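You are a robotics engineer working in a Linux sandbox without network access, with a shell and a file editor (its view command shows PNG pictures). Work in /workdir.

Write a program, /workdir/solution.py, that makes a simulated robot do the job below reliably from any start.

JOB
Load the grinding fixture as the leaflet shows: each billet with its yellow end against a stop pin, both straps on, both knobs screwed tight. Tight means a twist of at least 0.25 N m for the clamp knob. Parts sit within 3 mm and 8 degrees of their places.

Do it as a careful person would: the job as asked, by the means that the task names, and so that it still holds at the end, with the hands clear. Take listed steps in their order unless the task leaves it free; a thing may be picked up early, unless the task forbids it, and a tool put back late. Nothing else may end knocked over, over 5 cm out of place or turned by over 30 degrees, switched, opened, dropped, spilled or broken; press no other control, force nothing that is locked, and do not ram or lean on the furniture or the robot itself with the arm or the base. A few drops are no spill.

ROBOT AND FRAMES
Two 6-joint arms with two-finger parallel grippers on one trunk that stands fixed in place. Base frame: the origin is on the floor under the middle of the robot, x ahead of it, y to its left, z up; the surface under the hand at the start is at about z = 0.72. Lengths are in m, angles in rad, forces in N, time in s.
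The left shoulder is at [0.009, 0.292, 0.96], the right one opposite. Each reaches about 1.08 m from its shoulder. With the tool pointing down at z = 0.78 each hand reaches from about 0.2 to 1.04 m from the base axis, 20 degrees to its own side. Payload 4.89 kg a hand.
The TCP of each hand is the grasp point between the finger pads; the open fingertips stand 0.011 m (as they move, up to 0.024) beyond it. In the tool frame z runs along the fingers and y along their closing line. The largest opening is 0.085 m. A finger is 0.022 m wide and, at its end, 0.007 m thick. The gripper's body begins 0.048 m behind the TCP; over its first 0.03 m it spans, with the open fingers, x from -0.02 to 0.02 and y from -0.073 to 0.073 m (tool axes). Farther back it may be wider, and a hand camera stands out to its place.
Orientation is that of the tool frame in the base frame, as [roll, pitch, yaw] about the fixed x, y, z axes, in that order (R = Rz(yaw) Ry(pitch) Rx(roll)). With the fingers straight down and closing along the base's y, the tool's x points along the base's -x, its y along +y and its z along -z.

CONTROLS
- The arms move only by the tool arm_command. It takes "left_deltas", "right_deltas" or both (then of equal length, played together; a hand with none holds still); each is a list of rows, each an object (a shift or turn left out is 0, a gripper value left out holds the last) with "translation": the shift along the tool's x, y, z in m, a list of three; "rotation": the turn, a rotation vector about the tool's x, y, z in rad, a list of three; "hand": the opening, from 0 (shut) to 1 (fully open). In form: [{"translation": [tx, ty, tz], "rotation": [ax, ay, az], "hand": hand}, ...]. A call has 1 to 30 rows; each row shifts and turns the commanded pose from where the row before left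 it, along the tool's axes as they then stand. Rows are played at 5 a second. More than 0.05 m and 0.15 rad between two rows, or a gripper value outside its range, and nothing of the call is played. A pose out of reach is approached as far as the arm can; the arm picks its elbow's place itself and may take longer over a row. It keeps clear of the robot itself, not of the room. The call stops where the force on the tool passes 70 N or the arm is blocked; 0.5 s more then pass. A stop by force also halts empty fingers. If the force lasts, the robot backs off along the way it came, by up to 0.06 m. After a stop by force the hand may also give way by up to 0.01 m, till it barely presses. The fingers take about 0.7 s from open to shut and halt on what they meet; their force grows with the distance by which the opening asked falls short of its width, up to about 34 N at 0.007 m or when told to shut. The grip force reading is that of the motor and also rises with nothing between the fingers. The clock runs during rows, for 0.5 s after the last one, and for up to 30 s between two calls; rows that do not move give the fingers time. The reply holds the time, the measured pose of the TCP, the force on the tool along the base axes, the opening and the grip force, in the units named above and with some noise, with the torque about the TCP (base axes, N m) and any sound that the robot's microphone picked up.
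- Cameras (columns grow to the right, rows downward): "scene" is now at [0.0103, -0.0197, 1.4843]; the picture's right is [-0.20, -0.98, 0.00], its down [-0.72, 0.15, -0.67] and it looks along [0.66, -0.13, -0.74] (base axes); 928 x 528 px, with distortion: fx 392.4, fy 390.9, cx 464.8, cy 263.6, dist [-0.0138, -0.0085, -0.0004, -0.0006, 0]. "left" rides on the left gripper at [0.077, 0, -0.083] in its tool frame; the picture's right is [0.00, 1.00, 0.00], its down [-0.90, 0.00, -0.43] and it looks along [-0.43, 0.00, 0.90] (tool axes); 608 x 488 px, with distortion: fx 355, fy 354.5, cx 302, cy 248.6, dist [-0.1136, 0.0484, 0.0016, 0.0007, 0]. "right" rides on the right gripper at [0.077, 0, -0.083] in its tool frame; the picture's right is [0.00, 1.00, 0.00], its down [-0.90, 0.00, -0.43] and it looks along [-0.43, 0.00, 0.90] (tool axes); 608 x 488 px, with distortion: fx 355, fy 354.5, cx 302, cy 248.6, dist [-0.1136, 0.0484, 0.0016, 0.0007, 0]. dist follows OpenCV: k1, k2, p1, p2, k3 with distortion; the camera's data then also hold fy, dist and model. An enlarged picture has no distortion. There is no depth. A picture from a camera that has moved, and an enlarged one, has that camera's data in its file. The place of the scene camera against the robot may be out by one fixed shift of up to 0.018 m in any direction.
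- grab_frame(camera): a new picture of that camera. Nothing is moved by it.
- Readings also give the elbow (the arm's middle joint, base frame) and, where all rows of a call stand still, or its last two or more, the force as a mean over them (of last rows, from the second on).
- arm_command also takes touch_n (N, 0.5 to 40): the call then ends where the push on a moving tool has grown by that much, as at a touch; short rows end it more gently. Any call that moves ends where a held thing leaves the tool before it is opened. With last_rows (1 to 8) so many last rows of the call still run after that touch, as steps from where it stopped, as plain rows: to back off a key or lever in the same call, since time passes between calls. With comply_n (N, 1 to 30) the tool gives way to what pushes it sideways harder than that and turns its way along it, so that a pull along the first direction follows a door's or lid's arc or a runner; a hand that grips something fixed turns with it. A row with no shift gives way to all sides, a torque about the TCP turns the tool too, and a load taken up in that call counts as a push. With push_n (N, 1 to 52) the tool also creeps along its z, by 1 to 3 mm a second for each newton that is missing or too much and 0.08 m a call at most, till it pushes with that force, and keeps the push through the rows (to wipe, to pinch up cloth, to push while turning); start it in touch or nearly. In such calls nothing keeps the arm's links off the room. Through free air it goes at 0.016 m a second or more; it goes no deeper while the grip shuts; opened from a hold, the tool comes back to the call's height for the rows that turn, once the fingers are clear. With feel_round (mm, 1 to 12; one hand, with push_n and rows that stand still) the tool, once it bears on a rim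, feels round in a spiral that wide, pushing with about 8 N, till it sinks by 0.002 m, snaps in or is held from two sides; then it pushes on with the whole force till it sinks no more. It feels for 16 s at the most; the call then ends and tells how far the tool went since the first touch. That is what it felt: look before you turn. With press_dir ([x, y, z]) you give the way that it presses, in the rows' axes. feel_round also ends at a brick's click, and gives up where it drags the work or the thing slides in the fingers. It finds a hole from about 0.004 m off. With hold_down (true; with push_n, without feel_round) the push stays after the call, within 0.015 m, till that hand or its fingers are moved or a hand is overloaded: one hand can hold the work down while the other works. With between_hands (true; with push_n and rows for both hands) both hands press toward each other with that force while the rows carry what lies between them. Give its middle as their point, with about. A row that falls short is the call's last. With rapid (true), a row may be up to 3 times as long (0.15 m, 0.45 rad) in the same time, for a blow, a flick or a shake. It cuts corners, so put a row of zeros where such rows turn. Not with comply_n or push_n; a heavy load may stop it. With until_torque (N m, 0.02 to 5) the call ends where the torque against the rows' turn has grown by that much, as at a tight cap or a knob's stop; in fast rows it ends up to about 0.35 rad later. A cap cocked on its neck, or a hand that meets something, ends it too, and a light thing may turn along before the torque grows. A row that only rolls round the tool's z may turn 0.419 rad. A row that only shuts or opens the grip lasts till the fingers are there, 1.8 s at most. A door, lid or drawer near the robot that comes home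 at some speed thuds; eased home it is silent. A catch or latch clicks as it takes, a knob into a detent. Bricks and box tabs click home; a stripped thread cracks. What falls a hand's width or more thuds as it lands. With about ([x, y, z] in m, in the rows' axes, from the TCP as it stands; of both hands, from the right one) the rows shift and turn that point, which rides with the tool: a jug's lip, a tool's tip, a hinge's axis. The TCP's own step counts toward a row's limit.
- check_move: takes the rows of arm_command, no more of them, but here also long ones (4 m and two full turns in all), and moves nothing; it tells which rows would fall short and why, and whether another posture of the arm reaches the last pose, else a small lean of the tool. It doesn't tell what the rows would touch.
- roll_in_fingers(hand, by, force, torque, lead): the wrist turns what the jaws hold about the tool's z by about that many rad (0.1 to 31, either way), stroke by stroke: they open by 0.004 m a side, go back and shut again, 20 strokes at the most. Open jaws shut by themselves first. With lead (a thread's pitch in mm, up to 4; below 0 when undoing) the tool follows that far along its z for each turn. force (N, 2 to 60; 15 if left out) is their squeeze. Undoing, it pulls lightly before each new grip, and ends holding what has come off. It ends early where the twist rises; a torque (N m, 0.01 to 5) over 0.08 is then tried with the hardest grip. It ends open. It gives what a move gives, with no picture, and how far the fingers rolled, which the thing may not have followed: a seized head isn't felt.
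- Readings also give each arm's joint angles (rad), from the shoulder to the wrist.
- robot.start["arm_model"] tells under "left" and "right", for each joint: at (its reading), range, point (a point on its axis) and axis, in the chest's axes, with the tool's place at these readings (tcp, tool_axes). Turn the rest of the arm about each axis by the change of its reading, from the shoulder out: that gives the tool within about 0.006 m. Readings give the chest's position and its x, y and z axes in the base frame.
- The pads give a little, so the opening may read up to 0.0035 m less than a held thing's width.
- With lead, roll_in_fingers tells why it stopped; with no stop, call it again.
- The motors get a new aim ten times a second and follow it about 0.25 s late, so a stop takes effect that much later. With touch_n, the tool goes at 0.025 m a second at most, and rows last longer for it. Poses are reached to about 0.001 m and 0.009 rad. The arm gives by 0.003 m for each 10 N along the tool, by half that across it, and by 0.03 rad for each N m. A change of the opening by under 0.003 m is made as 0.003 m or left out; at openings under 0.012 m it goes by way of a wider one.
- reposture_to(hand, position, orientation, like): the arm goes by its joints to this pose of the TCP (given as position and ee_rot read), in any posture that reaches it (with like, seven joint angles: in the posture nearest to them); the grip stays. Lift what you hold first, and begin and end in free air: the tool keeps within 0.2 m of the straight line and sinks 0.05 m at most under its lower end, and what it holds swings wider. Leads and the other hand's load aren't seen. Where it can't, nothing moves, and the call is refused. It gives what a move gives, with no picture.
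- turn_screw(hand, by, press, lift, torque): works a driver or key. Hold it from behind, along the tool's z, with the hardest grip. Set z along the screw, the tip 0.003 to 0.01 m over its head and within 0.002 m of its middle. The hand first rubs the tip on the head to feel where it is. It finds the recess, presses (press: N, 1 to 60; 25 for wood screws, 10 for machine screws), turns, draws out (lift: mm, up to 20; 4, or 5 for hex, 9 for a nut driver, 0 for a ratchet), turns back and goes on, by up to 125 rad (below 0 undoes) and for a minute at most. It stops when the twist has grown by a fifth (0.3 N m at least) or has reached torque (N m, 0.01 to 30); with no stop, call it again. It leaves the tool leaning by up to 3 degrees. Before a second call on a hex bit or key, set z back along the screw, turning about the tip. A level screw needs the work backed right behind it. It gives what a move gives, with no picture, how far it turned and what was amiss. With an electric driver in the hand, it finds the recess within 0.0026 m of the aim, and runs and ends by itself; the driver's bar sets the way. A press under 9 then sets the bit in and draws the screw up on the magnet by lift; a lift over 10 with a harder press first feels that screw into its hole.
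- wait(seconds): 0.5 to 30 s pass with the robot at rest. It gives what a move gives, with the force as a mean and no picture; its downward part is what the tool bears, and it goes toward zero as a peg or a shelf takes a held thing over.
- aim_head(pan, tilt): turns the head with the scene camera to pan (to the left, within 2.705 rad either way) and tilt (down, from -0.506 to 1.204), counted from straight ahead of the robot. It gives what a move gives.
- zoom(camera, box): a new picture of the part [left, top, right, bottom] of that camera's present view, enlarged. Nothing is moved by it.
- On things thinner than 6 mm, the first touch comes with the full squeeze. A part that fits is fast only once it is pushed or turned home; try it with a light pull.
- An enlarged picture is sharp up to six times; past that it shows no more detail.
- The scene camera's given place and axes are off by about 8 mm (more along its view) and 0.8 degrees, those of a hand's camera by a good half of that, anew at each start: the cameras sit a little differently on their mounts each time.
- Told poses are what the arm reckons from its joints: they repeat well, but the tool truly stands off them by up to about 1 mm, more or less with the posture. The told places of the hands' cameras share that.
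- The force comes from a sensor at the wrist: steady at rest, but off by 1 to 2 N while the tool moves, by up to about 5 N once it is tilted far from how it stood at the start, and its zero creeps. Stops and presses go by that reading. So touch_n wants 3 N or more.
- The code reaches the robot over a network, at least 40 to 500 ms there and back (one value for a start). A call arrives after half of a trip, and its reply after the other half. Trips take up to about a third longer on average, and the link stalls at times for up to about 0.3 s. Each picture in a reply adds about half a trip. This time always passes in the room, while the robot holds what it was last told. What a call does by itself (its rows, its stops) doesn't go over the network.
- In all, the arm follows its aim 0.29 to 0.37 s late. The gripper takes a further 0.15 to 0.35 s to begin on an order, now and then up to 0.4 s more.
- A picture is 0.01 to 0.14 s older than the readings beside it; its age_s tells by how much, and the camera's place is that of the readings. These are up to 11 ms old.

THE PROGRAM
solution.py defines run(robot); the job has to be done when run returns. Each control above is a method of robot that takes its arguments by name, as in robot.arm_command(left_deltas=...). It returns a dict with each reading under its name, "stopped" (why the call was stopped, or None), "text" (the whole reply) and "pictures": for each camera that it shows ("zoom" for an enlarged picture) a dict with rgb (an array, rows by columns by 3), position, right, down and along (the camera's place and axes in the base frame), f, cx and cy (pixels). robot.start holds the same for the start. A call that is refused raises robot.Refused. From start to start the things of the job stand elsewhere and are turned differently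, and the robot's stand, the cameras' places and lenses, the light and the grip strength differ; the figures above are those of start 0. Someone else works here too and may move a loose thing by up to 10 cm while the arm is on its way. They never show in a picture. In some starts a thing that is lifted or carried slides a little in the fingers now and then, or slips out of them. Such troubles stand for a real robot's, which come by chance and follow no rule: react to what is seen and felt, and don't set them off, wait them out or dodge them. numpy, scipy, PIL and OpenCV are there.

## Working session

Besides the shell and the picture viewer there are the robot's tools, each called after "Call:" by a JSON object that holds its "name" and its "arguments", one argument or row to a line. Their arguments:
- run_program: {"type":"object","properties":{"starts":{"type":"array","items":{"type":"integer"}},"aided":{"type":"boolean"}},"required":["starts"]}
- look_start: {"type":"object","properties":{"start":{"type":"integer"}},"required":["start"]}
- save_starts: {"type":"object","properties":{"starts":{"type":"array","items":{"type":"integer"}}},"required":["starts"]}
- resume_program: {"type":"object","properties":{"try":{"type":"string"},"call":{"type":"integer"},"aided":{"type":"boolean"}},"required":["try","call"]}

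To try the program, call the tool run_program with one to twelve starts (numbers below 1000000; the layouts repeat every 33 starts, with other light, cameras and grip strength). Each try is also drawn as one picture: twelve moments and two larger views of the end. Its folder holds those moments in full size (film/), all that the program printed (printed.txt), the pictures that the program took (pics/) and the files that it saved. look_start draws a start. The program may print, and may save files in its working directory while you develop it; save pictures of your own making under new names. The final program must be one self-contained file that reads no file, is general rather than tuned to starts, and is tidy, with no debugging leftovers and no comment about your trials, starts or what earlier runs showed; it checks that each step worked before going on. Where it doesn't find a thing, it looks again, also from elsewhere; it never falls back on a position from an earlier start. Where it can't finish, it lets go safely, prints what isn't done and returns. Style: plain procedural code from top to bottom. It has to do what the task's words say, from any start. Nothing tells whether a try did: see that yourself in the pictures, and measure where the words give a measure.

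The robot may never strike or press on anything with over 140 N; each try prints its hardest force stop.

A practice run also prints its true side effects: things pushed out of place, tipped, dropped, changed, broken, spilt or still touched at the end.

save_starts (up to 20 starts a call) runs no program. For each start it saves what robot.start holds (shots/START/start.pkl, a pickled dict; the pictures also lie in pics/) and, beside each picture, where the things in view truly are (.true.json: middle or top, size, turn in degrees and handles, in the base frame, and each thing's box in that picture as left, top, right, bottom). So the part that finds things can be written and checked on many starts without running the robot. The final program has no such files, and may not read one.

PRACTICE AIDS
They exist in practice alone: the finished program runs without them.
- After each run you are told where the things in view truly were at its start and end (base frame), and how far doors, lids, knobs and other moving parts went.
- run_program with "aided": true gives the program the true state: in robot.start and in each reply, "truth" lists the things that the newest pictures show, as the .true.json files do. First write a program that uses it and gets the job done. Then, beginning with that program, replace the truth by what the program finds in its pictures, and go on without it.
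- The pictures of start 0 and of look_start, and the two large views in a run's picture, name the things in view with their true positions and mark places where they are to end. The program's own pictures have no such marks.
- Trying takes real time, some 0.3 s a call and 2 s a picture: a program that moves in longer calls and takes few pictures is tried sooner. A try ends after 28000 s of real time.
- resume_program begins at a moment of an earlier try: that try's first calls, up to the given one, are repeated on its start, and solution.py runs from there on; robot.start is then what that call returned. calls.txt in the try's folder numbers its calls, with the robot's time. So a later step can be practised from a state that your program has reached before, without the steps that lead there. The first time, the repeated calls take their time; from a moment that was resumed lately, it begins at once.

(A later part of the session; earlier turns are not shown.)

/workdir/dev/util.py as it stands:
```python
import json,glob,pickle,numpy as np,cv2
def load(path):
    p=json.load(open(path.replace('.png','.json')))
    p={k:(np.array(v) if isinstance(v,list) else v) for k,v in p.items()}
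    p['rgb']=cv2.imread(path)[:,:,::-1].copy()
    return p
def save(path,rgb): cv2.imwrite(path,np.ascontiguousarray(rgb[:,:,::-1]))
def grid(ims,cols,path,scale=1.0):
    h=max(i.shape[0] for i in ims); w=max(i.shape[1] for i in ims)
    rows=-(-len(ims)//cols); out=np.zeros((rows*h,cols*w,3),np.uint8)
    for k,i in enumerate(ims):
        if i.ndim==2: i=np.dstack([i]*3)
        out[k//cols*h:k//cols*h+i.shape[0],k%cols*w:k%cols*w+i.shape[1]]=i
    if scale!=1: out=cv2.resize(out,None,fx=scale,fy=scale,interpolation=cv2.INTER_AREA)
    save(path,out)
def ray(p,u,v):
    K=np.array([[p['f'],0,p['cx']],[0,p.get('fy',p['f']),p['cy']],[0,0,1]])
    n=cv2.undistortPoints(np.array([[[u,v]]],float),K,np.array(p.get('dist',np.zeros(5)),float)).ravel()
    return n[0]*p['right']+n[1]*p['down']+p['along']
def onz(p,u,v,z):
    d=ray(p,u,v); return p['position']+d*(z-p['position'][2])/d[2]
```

```bash
cd /workdir/dev && cat p3_arms.py p4_plan.py
```

```text
# ---------------------------------------------------------------- reach and room

def arm_state(arm, poses):
    """For tool poses: the stretch of the arm, the roll of its last joint, and its wrist joints."""
    side = 1 if arm == "left" else -1
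    shoulder = SHOULDERS[arm]
    across, along = poses[..., :3, 0], poses[..., :3, 2]
    sixth = poses[..., :3, 3] - 0.242 * along
    out = (sixth - shoulder) @ [1, 1j, 0]
    heading = np.angle(out) + side * np.arcsin(np.minimum(0.134 / np.abs(out), 1))
    hinge = np.stack([-np.sin(heading), np.cos(heading), np.zeros_like(heading)], axis=-1)
    link = np.cross(along, hinge)
    link /= np.linalg.norm(link, axis=-1, keepdims=True)
    fifth = sixth - 0.1 * link
    fourth = fifth + side * 0.127 * hinge
    roll = np.arctan2((np.cross(across, link) * along).sum(axis=-1), -(link * across).sum(axis=-1))
    return SimpleNamespace(stretch=np.linalg.norm(fourth - shoulder, axis=-1), roll=roll,
                           wrist=np.stack([sixth, fifth, fourth, 0.8 * fourth + 0.2 * shoulder], -2))


def within_reach(arm, poses):
    state = arm_state(arm, poses)
    return (state.stretch < 0.808) & (state.stretch > 0.3) & (np.abs(state.roll) < 2.88)


def finger_pieces(opening):
    """Points on one finger's pad, its back, and its links, in the tool's frame."""
    half, tip = opening / 2, fingertip(opening)
    return [
        corners([-0.011, 0, 0.011], [half, half + 0.007], tip - np.array([0, 0.012, 0.025, 0.037])),
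        corners([-0.0075, 0.0075], half + np.array([0.007, 0.0135]), tip - np.r_[0.006, 0.018, 0.03]),
        corners([-0.0135, 0, 0.0135], half + np.array([0.002, 0.016, 0.03]), tip - np.r_[0.042, 0.055])]


def hand_points(opening):
    """Points on the outside of fingers, gripper and camera, in the tool's frame."""
    palm = corners([-0.02, 0, 0.02], [0.006, 0.02, 0.035, opening / 2 + 0.03], [-0.048, -0.078])
    side = np.vstack([*finger_pieces(opening), palm])
    return np.vstack([side, side * [1, -1, 1],
                      *[circle(0.04, z, 12) for z in (-0.08, -0.12, -0.16, -0.2)],
                      corners([0.067, 0.093], [-0.013, 0, 0.013], [-0.084, -0.11]),
                      corners([-0.054], [-0.02, 0, 0.02], [-0.08, -0.12])])


def room_at(poses, points, boxes):
    """For each pose, the least distance from the points, which ride with it, to the boxes."""
    placed = points @ poses[:, :3, :3].transpose(0, 2, 1) + poses[:, None, :3, 3]
    return distance_to(placed, boxes).min(axis=1)


def hand_room(arm, poses, opening, boxes):
    wrist = distance_to(arm_state(arm, poses).wrist, boxes).min(axis=1) - 0.075
    return np.minimum(room_at(poses, hand_points(opening), boxes), wrist)


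# ---------------------------------------------------------------- moving

def tool_pose(arm):
    roll, pitch, yaw = S.reply[arm + "_ee_rot"]
    return frame(S.reply[arm + "_position"], yaw, pitch, roll)


def width_of(arm):
    return S.reply[arm + "_width"]


def note(arm, reply, aim=None):
    """Keep a reply's readings, and the commanded pose where the tool has really got to it."""
    S.reply, S.aim[arm] = reply, aim
    here = tool_pose(arm)
    if aim is None or distance_between(aim, here) > 0.0012 or angle_between(aim, here) > 0.012:
        S.aim[arm] = here
    return reply["stopped"]


def path_between(arm, start, goal, step=0.04):
    """Poses on a line, drawn in where the arm is too short, turning as the last joint allows."""
    turn = wrapped(yaw_of(goal) - yaw_of(start))
    roll = arm_state(arm, goal).roll - arm_state(arm, start).roll
    turn -= 2 * np.pi * np.round((turn + roll) / (2 * np.pi))
    lean = Rotation.from_matrix((inverse(start) @ frame(yaw=-turn) @ goal)[:3, :3]).as_rotvec()
    count = int(max(distance_between(start, goal) / step,
                    (abs(turn) + np.linalg.norm(lean)) / 0.14)) + 1
    path = []
    for share in np.arange(1, count + 1) / count:
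        pose = frame(yaw=turn * share) @ start @ nudge(np.r_[0, 0, 0, lean * share])
        pose[:3, 3] = start[:3, 3] + share * (goal[:3, 3] - start[:3, 3])
        while arm_state(arm, pose).stretch > 0.812:
            pose[:2, 3] += 0.002 * (SHOULDERS[arm] - pose[:3, 3])[:2]
        path.append(pose)
    return path


def follow(arm, path, opening=None, **options):
    """Move the tool through the poses; gives the reason for a stop, or None."""
    rows = []
    for before, pose in zip([S.aim[arm]] + path, path):
        step = inverse(before) @ pose
        rows.append({"translation": step[:3, 3].tolist(),
                     "rotation": Rotation.from_matrix(step[:3, :3]).as_rotvec().tolist()})
    if opening is not None:
        rows[0]["hand"] = min(opening / FULL_OPENING, 1.0)
    for first in range(0, len(rows), 30):
        reply = S.robot.arm_command(**{arm + "_deltas": rows[first:first + 30]}, **options)
        if reply["stopped"]:
            break
    return note(arm, reply, None if reply["stopped"] or "push_n" in options else path[-1])


def go(arm, *goals, step=0.04, opening=None):
    """Move through free air, in straight lines from goal to goal."""
    path = [pose for start, goal in zip((S.aim[arm],) + goals, goals)
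            for pose in path_between(arm, start, goal, step)]
    stopped = follow(arm, path, opening)
    if stopped or distance_between(tool_pose(arm), goals[-1]) > 0.012:
        raise Trouble(f"the {arm} hand didn't get where it should ({stopped})")


def go_gently(arm, goal, touch=5.0, **options):
    """Move slowly, up to a touch; tells how far short of the goal the tool has stayed."""
    follow(arm, path_between(arm, S.aim[arm], goal, 0.004), touch_n=touch, **options)
    return distance_between(tool_pose(arm), goal)


def set_fingers(arm, opening):
    rows = [{"hand": opening / FULL_OPENING}]
    note(arm, S.robot.arm_command(**{arm + "_deltas": rows}), S.aim[arm])
    return width_of(arm)


def raised(pose, height):
    return shifted(pose, UP * max(height - pose[2, 3], 0))


def route(arm, goal, opening, boxes, load=None, room=0.012):
    """The lowest way up, across and down to the goal that keeps clear of the boxes."""
    start = S.aim[arm]
    for height in np.arange(min(start[2, 3], goal[2, 3]), 1.1, 0.01):
        ends = raised(start, height), raised(goal, height)
        path = np.array([ends[0]] + path_between(arm, *ends, 0.01))
        clear = hand_room(arm, path, opening, boxes).min()
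        if load is not None:
            clear = min(clear, room_at(path, load, boxes).min())
        if clear > room:
            break
    return ends[0], ends[1], goal


def travel(arm, goal, opening):
    """Take an empty hand to a pose over the bench."""
    boxes = solids(S.parts)
    go(arm, *route(arm, goal, max(opening, width_of(arm)), boxes, room=0.03), opening=opening)


def park(arm):
    """Take an empty hand up and aside, out of the head camera's view of the bench."""
    goal = tool_frame(PARKING[arm], np.pi)
    if distance_between(S.aim[arm], goal) > 0.01:
        if S.fixture is None:
            go(arm, raised(S.aim[arm], goal[2, 3]), goal)
        else:
            travel(arm, goal, width_of(arm))


# ---------------------------------------------------------------- looking

def look(camera, box=None):
    height, width = S.robot.start["pictures"][camera]["rgb"].shape[:2]
    box = np.clip((0, 0, width, height) if box is None else box, 0, [width, height] * 2)
    reply = S.robot.zoom(camera=camera, box=[int(edge) for edge in box])
    view = view_of(camera, reply["pictures"]["zoom"])
    if camera in ARMS:
        view.tool, view.opening = tool_pose(camera), width_of(camera)
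    return view


def look_at(points):
    """An enlarged picture, by the head camera, of the region that holds the points."""
    pixels = project(S.overview, points)
    return look("scene", np.r_[pixels.min(axis=0) - 8, pixels.max(axis=0) + 8])


def viewpoints(arm, point, distance, count):
    """Poses, as unlike as can be, from which the hand's camera looks at the point."""
    found = []
    for tilt in (0.0, -0.3, 0.3):
        for yaw in np.arange(0, 2 * np.pi, np.pi / 12):
            pose = tool_frame((0, 0, 0), yaw, tilt)
            found.append(shifted(pose, point - apply(pose, CAMERA_AT + distance * CAMERA_ALONG)))
    found = np.array(found)
    found = found[within_reach(arm, found) & (np.abs(arm_state(arm, found).roll) < 1.9)
                  & (hand_room(arm, found, FULL_OPENING, solids(S.parts)) > 0.04)]
    chosen = sorted(found, key=lambda pose: abs(arm_state(arm, pose).roll) - 9 * pose[2, 3])[:1]
    while 0 < len(chosen) < count:
        chosen.append(max(found, key=lambda pose: min(angle_between(pose, c) for c in chosen)))
    return sorted(chosen, key=lambda pose: arm_state(arm, pose).roll)


def find_fixture():
    """Find the fixture, the leaflet and the pin rack with the head camera."""
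    for pan, tilt in ((0.0, 0.85), (0.4, 0.8), (-0.4, 0.8)):
        S.reply = S.robot.aim_head(pan=pan, tilt=tilt)
        S.overview = look("scene")
        middle = at_height(S.overview, S.overview.centre, BENCH_Z)
        view = look_at(middle + corners([-0.2, 0.4], [-0.45, 0.45], [0]))
        guess = seek_fixture(view, middle + (0.08, 0, 0), 0.5, np.radians(np.arange(-177, -1, 3)))
        closer = look_at(apply(guess, FIXTURE_BOUNDS))
        pose, mount, share = fit_fixture([closer], [guess], [0.03, 0.03, 0.0005, 0.1])
        if share > 0.55:
            S.fixture, S.mount["scene"] = pose, mount
            return closer
    raise Trouble("the fixture wasn't found")


def find_neighbours():
    view = look_at(apply(S.fixture, corners([-0.4, 0.4], [0.0, 0.4], [0, 0.27])))
    S.leaflet = seek_bright_face(view, LEAFLET_FACE, S.fixture @ frame([0, 0.19, 0]),
                                 (0.16, 0.1, 0.3))
    S.rack = seek_bright_face(view, RACK_FACE, S.fixture @ frame([0.26, 0.08, 0]),
                              (0.06, 0.06, 0.0))


def calibrate(arm):
    """Measure the hand camera's place on its mount, and the fixture as this arm reckons it."""
    centre = apply(S.fixture, [0, 0.02, PLATE_TOP])
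    for distance in (0.27, 0.32, 0.36):
        views, guesses = [], []
        for pose in viewpoints(arm, centre, distance, 5):
            travel(arm, pose, FULL_OPENING)
            views.append(look(arm))
            guesses.append(seek_fixture(views[-1], centre, 0.2,
                                        yaw_of(S.fixture) + np.arange(-3, 4) * 0.02))
        if views:
            pose, mount, share = fit_fixture(views, guesses, [0.03, 0.03, 0.0005, 0.1])
            if share > 0.45:
                S.fixture_for[arm], S.mount[arm] = pose, mount
                return
    raise Trouble(f"the {arm} camera didn't make out the fixture")


def set_up():
    for arm in ARMS:
        park(arm)
    view = find_fixture()
    seeming = S.fixture
    find_neighbours()
    for arm in ARMS:
        calibrate(arm)
        park(arm)
    S.fixture = S.fixture_for["right"]
    _, S.mount["scene"], _ = fit_fixture([view], [seeming], [1e-5] * 4, S.fixture)
    find_neighbours()


# ---------------------------------------------------------------- planning

def reach_costs(arm, poses):
    """What each tool pose costs: more near a limit or where it has failed, infinite if unusable."""
    state = arm_state(arm, poses)
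    costs = 0.25 * np.abs(state.roll) + 30 * np.maximum(state.stretch - 0.78, 0)
    for failed in S.failed_poses:
        difference = (poses - failed) * [0.05, 0.05, 0.05, 1]
        costs += 1.0 * (np.linalg.norm(difference, axis=(-2, -1)) < 0.015)
    usable = within_reach(arm, poses) & within_reach(arm, shifted(poses, 0.05 * UP))
    usable &= (poses[..., 2, 2] < -0.55) & (np.abs(poses[..., 2, 1]) < 0.3)
    return np.where(usable, costs, np.inf)


def best_pose(arm, poses, opening, boxes, extra=0.0):
    """The cost and the index of the cheapest of the poses that leave the hand room."""
    costs = reach_costs(arm, poses) + extra
    best = np.argsort(costs)[:min(24, np.isfinite(costs).sum())]
    if len(best) == 0:
        return np.inf, 0
    room = np.minimum(hand_room(arm, poses[best], opening, boxes),
                      hand_room(arm, backed(poses[best], 0.03), opening, boxes))
    costs = costs[best] + np.where(room > 0.0005, 200 * np.maximum(0.006 - room, 0), np.inf)
    return costs.min(), best[costs.argmin()]


def all_but(part):
    return [other for other in S.parts if other is not part]


def plan_pick(arm, part, grip):
    """The best way to take the part with that grip; hold is the part's pose in the tool's frame."""
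    poses = part.pose @ part.kind.alike @ grip.pose
    cost, index = best_pose(arm, poses, grip.opening, solids(all_but(part)))
    return SimpleNamespace(cost=cost + grip.cost, arm=arm, part=part, grip=grip, pick=poses[index],
                           hold=inverse(part.kind.alike[index] @ grip.settled))


def plan_put(plan, targets, place=None, extra=0.0):
    """The plan, completed by the cheapest of the targets: a place in the fixture, or free spots."""
    poses = (targets[:, None] @ plan.part.kind.alike).reshape(-1, 4, 4)
    cost, index = best_pose(plan.arm, poses @ inverse(plan.hold), plan.grip.width + RELEASE,
                            solids(all_but(plan.part)),
                            np.repeat(extra, len(poses) // np.size(extra)))
    return SimpleNamespace(**{**vars(plan), "cost": plan.cost + cost, "target": poses[index],
                              "place": place})


def plan_place(plan, place):
    return plan_put(plan, (S.fixture_for[plan.arm] @ plan.part.kind.places[place])[None], place)


def cheapest(plans):
    return min((plan for plan in plans if plan.cost < np.inf), key=lambda plan: plan.cost,
               default=None)


def free_spots(part):
    """Poses in which the part can rest on the open bench in front of the fixture."""
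    points = corners(np.arange(-0.3, 0.37, 0.03), [-0.17, -0.135, -0.1], [0])
    room = distance_to(apply(S.fixture, points), solids(all_but(part), bench=False))
    spots = []
    for rest, period in part.kind.rests:
        height = -apply(rest, body_of(part.kind))[:, 2].min()
        spots += [S.fixture @ frame(point + height * UP, yaw) @ rest for point in points[room > 0.065]
                  for yaw in np.arange(0, period + 1e-6, np.pi / 12)]
    return np.array(spots)


def onward_costs(part, spots, vacant):
    """For each spot, the cost of getting the part from there to one of the vacant places."""
    costs = np.full(len(spots), 8.0)
    for arm in ARMS:
        for grip in (grip for grip in part.kind.grips if grip.seats):
            held = SimpleNamespace(cost=grip.cost, arm=arm, part=part, grip=grip,
                                   hold=inverse(grip.settled))
            seating = min(plan_place(held, place).cost for place in vacant)
            fetching = reach_costs(arm, spots[:, None] @ part.kind.alike @ grip.pose).min(axis=1)
            costs = np.minimum(costs, seating + fetching)
    return costs


def make_plan(parts, vacant):
    """The best next move: a part straight to a vacant place, or else to a spot on the way."""
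    picks = [plan_pick(arm, part, grip) for part in parts for arm in ARMS
             for grip in part.kind.grips if grip.seats]
    best = cheapest(plan_place(pick, place) for pick in picks if pick.cost < np.inf
                    for place in vacant)
    if best is not None:
        return best
    for part in parts:
        spots = free_spots(part)
        extra = onward_costs(part, spots, vacant)
        extra += np.linalg.norm(spots[:, :3, 3] - part.pose[:3, 3], axis=1)
        for grip in sorted(part.kind.grips, key=lambda grip: grip.cost):
            if best is not None and grip.cost + extra.min() > best.cost:
                break
            picks = [plan_pick(arm, part, grip) for arm in ARMS]
            best = cheapest([plan_put(pick, spots, None, extra) for pick in picks
                             if pick.cost < np.inf] + [best] * (best is not None))
    return best
```

```bash
cd /workdir/dev && cat p5_job.py x_debug.py lib.py build.sh
```

```text
# ---------------------------------------------------------------- keeping track of the parts

def part_in_place(view, kind, place):
    """The part that the view shows at that place of the fixture, or None; fits says if it's home."""
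    home = S.fixture @ kind.places[place]
    slack = int(0.008 * pixels_per_metre(view, home[:3, 3]))
    score, part = match(view, view.masks, part_at(kind, home, kind.floor), slack)
    if score < 0.3:
        return None
    others = S.placed + [part_at(kind, S.fixture @ pose) for pose in kind.places
                         if pose is not kind.places[place]]
    if kind in (PIN, KNOB):
        part = fit_part(view, part_at(kind, home, kind.floor), ON_AXIS, others, reach=0.008)
    else:
        part = fit_part(view, part, RESTING, others)
    off = inverse(home) @ part.pose
    part.score, part.off = score, off
    part.fits = (np.hypot(*off[:2, 3]) < kind.play and -0.012 < off[2, 3] < 0.003
                 and (kind in (PIN, KNOB) or abs(yaw_of(off)) < 0.12))
    return part if part.share > 0.45 else None


def survey(kind):
    """Look over the bench with the hands aside; gives the loose parts and the filled places."""
    for arm in ARMS:
        park(arm)
    view = read_colours(look_at(apply(S.fixture, FIXTURE_BOUNDS)))
    seen = {place: part_in_place(view, kind, place) for place in range(len(kind.places))}
    filled = {place: part for place, part in seen.items() if part is not None and part.fits}
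    S.parts = S.placed + [part for part in seen.values() if part is not None]
    view = read_colours(look_at(apply(S.fixture, corners(*WORK_AREA, [0]))))
    S.parts += find_parts(view, S.parts, KINDS[::-1][:len(KINDS) - kind.step])
    return [part for part in S.parts if part.kind is kind
            and not any(part is home for home in filled.values())], filled


def search(kind):
    """Look for loose parts of that kind with the hand cameras, where the head may not see."""
    for x, y in ((0, 0.09), (0.25, 0.1), (-0.25, 0.1), (0, -0.1), (0.3, -0.1), (-0.3, -0.1)):
        for arm in ARMS if x > 0 else ARMS[::-1]:
            for pose in viewpoints(arm, apply(S.fixture, [x, y, 0]), 0.32, 2):
                travel(arm, pose, FULL_OPENING)
                found = find_parts(read_colours(look(arm)), S.parts, [kind])
                found = [part for part in found if part.share > 0.7]
                if found:
                    S.parts += found
                    park(arm)
                    return found
            park(arm)
    return []


def measure(arm, part):
    """Measure the part from close by; it may have been moved since it was last seen."""
    view, others = read_colours(look(arm)), all_but(part)
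    seen = fit_part(view, part, RESTING, others)
    if seen.share < 0.75 or distance_between(seen.pose, part.pose) > 0.005:
        seen = min(find_parts(view, others, [part.kind]), default=None,
                   key=lambda found: distance_between(found.pose, part.pose))
    if seen is None or distance_between(seen.pose, part.pose) > 0.03:
        raise Trouble(f"a {part.kind.name} is no longer where it was")
    S.parts = others + [seen]
    return seen


def measure_hold(plan):
    """Look at the part in the fingers, where it may have slid."""
    view = read_colours(look(plan.arm))
    pads = backed(view.tool, 0.01 - fingertip(plan.grip.width))
    expected = part_at(plan.part.kind, view.tool @ plan.hold)
    seen = fit_part(view, expected, PINCHED, all_but(plan.part), pads)
    if seen.share > 0.6 and (distance_between(seen.pose, expected.pose) > 0.0012
                             or angle_between(seen.pose, expected.pose) > 0.035):
        plan.hold = inverse(view.tool) @ seen.pose
    return seen


# ---------------------------------------------------------------- handling one part

def is_held(plan):
    return abs(width_of(plan.arm) - plan.grip.width) < 0.004


def check_held(plan):
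    if not is_held(plan):
        raise Trouble(f"the {plan.part.kind.name} isn't in the fingers")


def reach_for(plan, replan):
    """Bring the open fingers round the part; replan gives a new plan if it stands otherwise."""
    for _ in range(3):
        travel(plan.arm, backed(plan.pick, 0.07), plan.grip.opening)
        part = measure(plan.arm, plan.part)
        pick = part.pose @ inverse(plan.part.pose) @ plan.pick
        if distance_between(pick, plan.pick) < 0.005 and angle_between(pick, plan.pick) < 0.1:
            plan.part = part
            go(plan.arm, backed(pick, 0.03))
            if go_gently(plan.arm, pick, 4.0) > 0.003:
                raise Trouble(f"the fingers met something on the way to a {part.kind.name}")
            return
        changed = replan(part)
        if changed is None:
            break
        if changed.arm != plan.arm:
            park(plan.arm)
        vars(plan).update(vars(changed))
    raise Trouble(f"no grip was found on a {plan.part.kind.name}")


def goal_of(plan, y=0.0, z=0.0):
    """The tool's pose that puts the part at its target, shifted along the fixture's y and z."""
    return shifted(plan.target @ inverse(plan.hold), S.fixture[:3, :3] @ [0, y, z])


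def height_of(plan):
    return tool_pose(plan.arm)[2, 3] - goal_of(plan)[2, 3]


def carry(plan, goal):
    """Lift the part and take it to the goal, no higher than it has to go."""
    load = apply(plan.hold, body_of(plan.part.kind))
    lift, *onward = route(plan.arm, goal, plan.grip.width, solids(all_but(plan.part)), load, 0.01)
    go(plan.arm, lift, step=0.015)
    check_held(plan)
    go(plan.arm, *onward, step=0.025)
    check_held(plan)


def lower(plan, y=0.0):
    """Lower the part to its place, feeling round for the way in if it lands on a rim."""
    kind = plan.part.kind
    go(plan.arm, goal_of(plan, y, kind.entry + 0.005))
    go_gently(plan.arm, goal_of(plan, y, -0.004), 4.0)
    check_held(plan)
    if height_of(plan) > kind.seated:
        down = -S.aim[plan.arm][2, :3]
        follow(plan.arm, [S.aim[plan.arm]] * 3, push_n=9, feel_round=4, press_dir=down.tolist())
        check_held(plan)
    return height_of(plan) < kind.seated


def slide_to_pin(plan):
    """Ease the billet off the plate, slide it along its lane to the pin, and set it down."""
    go(plan.arm, shifted(S.aim[plan.arm], 0.0015 * UP))
    follow(plan.arm, path_between(plan.arm, S.aim[plan.arm],
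                                  shifted(S.aim[plan.arm], 0.012 * S.fixture[:3, 1]), 0.001),
           touch_n=5.0)
    go_gently(plan.arm, shifted(S.aim[plan.arm], -0.004 * UP), 4.0)


def put_in_place(plan):
    kind = plan.part.kind
    y = -0.004 if kind is BILLET else 0.0
    carry(plan, goal_of(plan, -0.08 if kind is BILLET else 0.0, kind.entry + 0.014))
    for _ in range(3):
        measure_hold(plan)
        go(plan.arm, goal_of(plan, y, kind.entry + 0.014), step=0.02)
        if lower(plan, y):
            if kind is BILLET:
                slide_to_pin(plan)
            return
        go(plan.arm, shifted(S.aim[plan.arm], UP * (kind.entry + 0.014 - height_of(plan))), step=0.01)
    raise Trouble(f"the {kind.name} didn't go into its place")


def put_on_bench(plan):
    carry(plan, goal_of(plan, z=0.02))
    measure_hold(plan)
    go(plan.arm, goal_of(plan, z=0.01))
    go_gently(plan.arm, goal_of(plan, z=-0.015), 4.0)


def screw_down(arm, place):
    """Turn the knob between the fingers down its stud until it is tight."""
    for _ in range(5):
        stopped = note(arm, S.robot.roll_in_fingers(hand=arm, by=25, torque=TIGHT, lead=PITCH))
        if stopped and "torque asked for" in stopped:
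            S.tight.add(place)
            return
        if stopped:
            break
    raise Trouble(f"a knob didn't come tight ({stopped})")


def let_go(arm):
    """Open the fingers a little and draw the hand back along them."""
    set_fingers(arm, min(width_of(arm) + RELEASE, FULL_OPENING))
    go(arm, backed(S.aim[arm], 0.045), step=0.015)


def move_part(plan, vacant):
    """Carry out the plan. A part that won't go into its place is set down on the bench."""
    lifted = False
    try:
        reach_for(plan, lambda part: make_plan([part], vacant))
        set_fingers(plan.arm, 0.0)
        check_held(plan)
        lifted = True
        (put_on_bench if plan.place is None else put_in_place)(plan)
        lifted = False
        if plan.part.kind is KNOB and plan.place is not None:
            screw_down(plan.arm, plan.place)
    except Trouble as trouble:
        print("Trying again:", trouble)
        S.failed_poses.append(goal_of(plan) if lifted else plan.pick)
        if lifted and is_held(plan):
            spots = free_spots(plan.part)
            put_on_bench(plan_put(plan, spots, None,
                                  np.linalg.norm(spots[:, :3, 3] - plan.target[:3, 3], axis=1)))
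    finally:
        let_go(plan.arm)


def tighten(knob, place):
    """Take hold again of a knob that is on its stud, but not yet tight."""
    def replan(part):
        return cheapest(plan_pick(arm, part, grip) for arm in ARMS for grip in KNOB.grips
                        if grip.seats)

    plan = replan(knob)
    if plan is None:
        raise Trouble("a knob on its stud is out of reach")
    try:
        reach_for(plan, replan)
        screw_down(plan.arm, place)
    finally:
        let_go(plan.arm)


# ---------------------------------------------------------------- the job

def load(kind):
    """Fill the places of one kind, and look after each move whether it has worked."""
    for _ in range(3 * len(kind.places) + 8):
        try:
            loose, filled = survey(kind)
            vacant = [place for place in range(len(kind.places)) if place not in filled]
            slack = [place for place in filled if kind is KNOB and place not in S.tight]
            if slack:
                tighten(filled[slack[0]], slack[0])
            elif vacant:
                plan = make_plan(loose, vacant) or make_plan(search(kind), vacant)
                if plan is None:
                    raise Trouble(f"no {kind.name} was found within reach")
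                move_part(plan, vacant)
            else:
                S.placed += filled.values()
                return
        except Trouble as trouble:
            print("Trying again:", trouble)
    raise Trouble(f"not every {kind.name} is in its place")


def run(robot):
    S.robot, S.reply, S.fixture, S.fixture_for = robot, robot.start, None, {}
    S.aim = {arm: tool_pose(arm) for arm in ARMS}
    S.mount = {camera: np.zeros(6) for camera in ARMS + ("scene",)}
    S.parts, S.placed, S.failed_poses, S.tight = [], [], [], set()
    to_do = list(KINDS)
    try:
        set_up()
        while to_do:
            load(to_do[0])
            to_do.pop(0)
        print("The fixture is loaded and both knobs are tight.")
    except (Trouble, robot.Refused) as trouble:
        print(f"Stopped: {trouble}. Not done:", ", ".join(kind.name + "s" for kind in to_do))


import pickle,time,os
_run=run; MAX_TROUBLES=6
def run(robot):
    t0=time.time(); log=[]; tr=open('trace.txt','w')
    def T(*a): print('%7.1f'%S.reply['time_s'],*a,file=tr,flush=True)
    def r4(x): return np.round(np.asarray(x,float),4).tolist()
    def fx(p): return r4(apply(inverse(S.fixture),p)) if S.fixture is not None else r4(p)
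    NM={'stop pin':'stop pin','short billet':'billet','clamp strap':'strap','clamp knob':'knob'}
    ctx=['']; cnt=[0]; last=[None]
    class R:
        Refused=robot.Refused
        start=robot.start
        def __getattr__(s,n):
            f=getattr(robot,n)
            def g(**k):
                r=f(**k); cnt[0]+=1
                if n=='zoom':
                    v=view_of(k['camera'],r['pictures']['zoom']); rgb=v.rgb; v.rgb=cv2.imencode('.png',rgb)[1]
                    last[0]=r.get('truth')
                    log.append(dict(k=k,view=v,truth=r.get('truth'),hands={a:(tool_pose(a),width_of(a)) for a in ARMS},ctx=ctx[0],call=cnt[0],t=S.reply['time_s'],
                        parts=[(p.kind.name,p.pose,p.floor) for p in S.parts],placed=[(p.kind.name,p.pose,p.floor) for p in S.placed],extra=ctx[1:]))
                    T('  #%d zoom[%d]'%(cnt[0],len(log)-1),k['camera'],ctx[0])
                elif n!='aim_head':
                    a=k.get('hand') or [x for x in ARMS if x+'_deltas' in k][0]
                    extra=[l for l in r['text'].split('\n') if l and not l.startswith(('left','right','chest','head','time','stopped','truth'))]
                    T('  #%d'%cnt[0],n[:4],a[0],len(k.get(a+'_deltas',[])),{x:y for x,y in k.items() if x in('touch_n','push_n','by')} or '',fx(r[a+'_position']),'F',r[a+'_ft_force'],'w',r[a+'_width'],(r['stopped'] or '')[:110],str(extra)[:200] if extra else '')
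                return r
            return g
    def true_near(part):
        c=[t for t in (last[0] or []) if NM.get(t['name'])==part.kind.name]
        if not c: return ''
        t=min(c,key=lambda t:np.linalg.norm(np.array(t['centre'])-part.pose[:3,3]))
        return 'err %s yaw %s/%.0f tilt %s/%.0f'%(np.round((part.pose[:3,3]-t['centre'])*1000,1).tolist(),t['yaw'],np.degrees(yaw_of(part.pose)),t['tilt'],np.degrees(np.arccos(min(1,abs(part.pose[2,2])))))
    def dp(p): return 'None' if p is None else '%s %s z%.2f sh %.2f sc %.2f %s'%(p.kind.name,fx(p.pose[:3,3]),p.pose[2,2],getattr(p,'share',0),getattr(p,'score',0),true_near(p))
    def wrap(name,after=None,before=None):
        f=globals()[name]
        def g(*a,**k):
            old=ctx[:]; ctx[:]=[name]+(before(*a) or [] if before else [])
            try: r=f(*a,**k)
            except Trouble as e: T('TROUBLE in',name,e); raise
            finally: ctx[:]=old
            if after: after(r,*a)
            return r
        globals()[name]=g
    def dplan(p,*a):
        T('PLAN',None if p is None else (p.arm,p.part.kind.name,fx(p.part.pose[:3,3]),'->',p.place,fx(p.target[:3,3]),'cost %.1f'%p.cost,'tilt %.0f'%np.degrees(np.arccos(min(1,-p.pick[2,2]))),'skew %.0f'%np.degrees(angle_between(p.grip.pose,p.grip.settled)),'open %.3f'%p.grip.opening,'stretch %.3f'%arm_state(p.arm,p.pick).stretch))
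    wrap('make_plan',dplan)
    wrap('part_in_place',lambda r,v,k,i: r is not None and T('  place',i,dp(r),'off',r4(r.off[:3,3]),r.fits))
    wrap('survey',lambda r,k:T('SURVEY',k.name,'filled',list(r[1]),'parts',len(S.parts),'loose',*['\n           '+dp(p) for p in r[0]]))
    wrap('measure',lambda r,a,p:T('  measure',dp(r),'moved %.4f'%distance_between(r.pose,p.pose)),lambda a,p:[p.kind.name,p.pose])
    wrap('measure_hold',lambda r,p:T('  hold',dp(r),'vs hold',r4((inverse(tool_pose(p.arm))@r.pose-ctx_hold[0])[:3,3]),'%.1f deg'%np.degrees(angle_between(inverse(tool_pose(p.arm))@r.pose,ctx_hold[0]))),
         lambda p:(ctx_hold.__setitem__(0,p.hold),[p.part.kind.name,p.hold,p.part.pose,p.grip.width])[1])
    ctx_hold=[None]
    wrap('lower',lambda r,p,*a:T('  lower',r,'height %.4f'%height_of(p),'xy',r4(S.fixture[:3,:3].T@(tool_pose(p.arm)-goal_of(p))[:3,3])))
    wrap('search',lambda r,k:T('SEARCH',*map(dp,r)))
    wrap('set_up',lambda r:T('SETUP',r4(S.fixture[:3,3]),r4(S.fixture_for['left'][:3,3]),r4([yaw_of(S.fixture),yaw_of(S.fixture_for['left'])])))
    for n in ('reach_for','carry','put_in_place','screw_down','let_go','tighten'): wrap(n)
    class Enough(Exception): pass
    nt=[0]; import builtins
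    def pr(*a):
        T('PRINT',*a); nt[0]+=1
        if nt[0]<4 or not a[0].startswith('Trying'): builtins.print(*a)
        if nt[0]>MAX_TROUBLES and a[0].startswith('Trying'): raise Enough()
    globals()['print']=lambda *a,**k: builtins.print(*a,**k) if k else pr(*a)
    try: _run(R())
    except Enough: pass
    finally:
        pickle.dump((log,{k:v for k,v in vars(S).items() if k in('fixture','fixture_for','mount','leaflet','rack','overview')}),open('log.pkl','wb'))
        builtins.print('end sim %.0f real %.0f calls %d'%(S.reply['time_s'],time.time()-t0,cnt[0]))
import sys,glob,pickle,time; sys.path.insert(0,'/workdir/dev')
import util
for _f in sorted(glob.glob('/workdir/dev/p[0-9]*.py')): exec(compile(open(_f).read(),_f,'exec'))
np.set_printoptions(precision=4,suppress=True,linewidth=160)
NAMES={'stop pin':PIN,'short billet':BILLET,'clamp strap':STRAP,'clamp knob':KNOB}
def true_part(t):
    k=NAMES[t['name']]; P=frame(t['centre'],np.radians(t['yaw'])+(np.pi/6 if k is KNOB else 0))
    if t['tilt']>45: P=P@frame(pitch=np.pi/2)
    return part_at(k,P)
def draw(view,parts,im=None,col=(0,255,0)):
    im=view.rgb.copy() if im is None else im
    for p in parts:
        for c in p.kind.pieces:
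            pts=shown_points(p,p.kind.pieces[c]); cv2.polylines(im,[(project(view,hull_of(view,pts))*16).round().astype('i4')],True,col,1,cv2.LINE_AA,4)
    return im
def load_log(d):
    log,st=pickle.load(open(d+'/log.pkl','rb')); vars(S).update(st)
    for k,v,t,h in log:
        if v.camera in ARMS: v.tool,v.opening=h[v.camera]
    return log
def yaw_err(p,q):
    per={id(PIN):np.pi,id(BILLET):2*np.pi,id(STRAP):np.pi,id(KNOB):np.pi/3}[id(p.kind)]
    if p.kind is PIN: return 0.0
    d=yaw_of(p.pose)-yaw_of(q.pose); return np.degrees((d+per/2)%per-per/2)
KN={k.name:k for k in KINDS}
def load_run(d):
    log,st=pickle.load(open('/workdir/runs/'+d+'/log.pkl','rb')); vars(S).update(st); S.failed_poses=[]
    return log
def entry(log,i):
    e=log[i]; v=SimpleNamespace(**vars(e['view'])); v.rgb=cv2.imdecode(v.rgb,1)
    if v.camera in ARMS: v.tool,v.opening=e['hands'][v.camera]
    S.parts=[part_at(KN[n],p,f) for n,p,f in e['parts']]; S.placed=[part_at(KN[n],p,f) for n,p,f in e['placed']]
    return v,[t for t in e['truth'] or [] if t['name'] in NAMES]
def fx(p): return apply(inverse(S.fixture),p)
#!/bin/sh
cd /workdir/dev; cat p[0-9]*.py $1 > /workdir/solution.py; python -m pyflakes /workdir/solution.py 2>/dev/null; python -c "import ast;ast.parse(open('/workdir/solution.py').read())"; wc -l /workdir/solution.py
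```

```bash
cd /workdir/dev && sed -n 36,60p p2a_solids.py; sed -n 1,32p p2b_parts.py; ls /workdir /workdir/runs; ls /workdir/runs/013_start0 | head; ls /workdir/runs/013_start0/pics | head -20; nproc
```

```text
        boxes += [box(part.pose @ frame(yaw=yaw), *limits) for yaw, *limits in part.kind.boxes]
    return boxes


# ---------------------------------------------------------------- the four kinds of parts

def fingertip(opening):
    """How far the fingers end beyond the TCP."""
    return np.interp(opening, [0.012, 0.034, 0.051, 0.068, 0.085],
                     [0.0249, 0.0237, 0.0213, 0.0175, 0.0115])


def grips_at(point, depth, width, heading, tilts, cost=0.0, seats=0.35, skew=0.0):
    """Grips, in the part's frame, whose fingers reach the depth beyond the point.

    A skew grip comes in askew and turns the part as it shuts. Grips that are tilted no more than
    seats may put the part in its place; the others only fetch it.
    """
    grips = []
    for tilt in tilts:
        settled = backed(tool_frame(point, heading, tilt), fingertip(width) - depth)
        askew = backed(tool_frame(point, heading + skew, tilt), fingertip(width) - depth)
        span = width / np.cos(skew) + 0.03 * np.tan(abs(skew))
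        for spare, extra in ((0.018, 0.0), (0.009, 0.5)):
            grips.append(SimpleNamespace(
                pose=askew, settled=settled, width=width, seats=abs(tilt) <= seats,
                opening=min(span + spare, FULL_OPENING),
                cost=cost + extra + 2 * abs(tilt) + 6 * abs(skew)))
    return grips


def turns_about_z(count):
    return [frame(yaw=2 * np.pi * step / count) for step in range(count)]

/workdir:
dev
pics
runs
shots
solution.py
start0

/workdir/runs:
002_start0
003_start0
004_start0
005_start0
006_start0
007_start0
008_start0
009_start0
010_start1
010_start15
010_start19
010_start2
010_start6
010_start9
011_start12
011_start13
011_start15
011_start19
011_start2
011_start4
011_start9
012_start0
012_start12
012_start19
012_start2
012_start4
012_start9
013_start0
013_start12
013_start19
013_start2
013_start4
013_start9
calls.txt
film
film.png
log.pkl
pics
printed.txt
solution.py
trace.txt
000_left.json
000_left.png
000_right.json
000_right.png
000_scene.json
000_scene.png
005_zoom.json
005_zoom.png
006_zoom.json
006_zoom.png
007_zoom.json
007_zoom.png
008_zoom.json
008_zoom.png
011_zoom.json
011_zoom.png
013_zoom.json
013_zoom.png
016_zoom.json
016_zoom.png
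2
```

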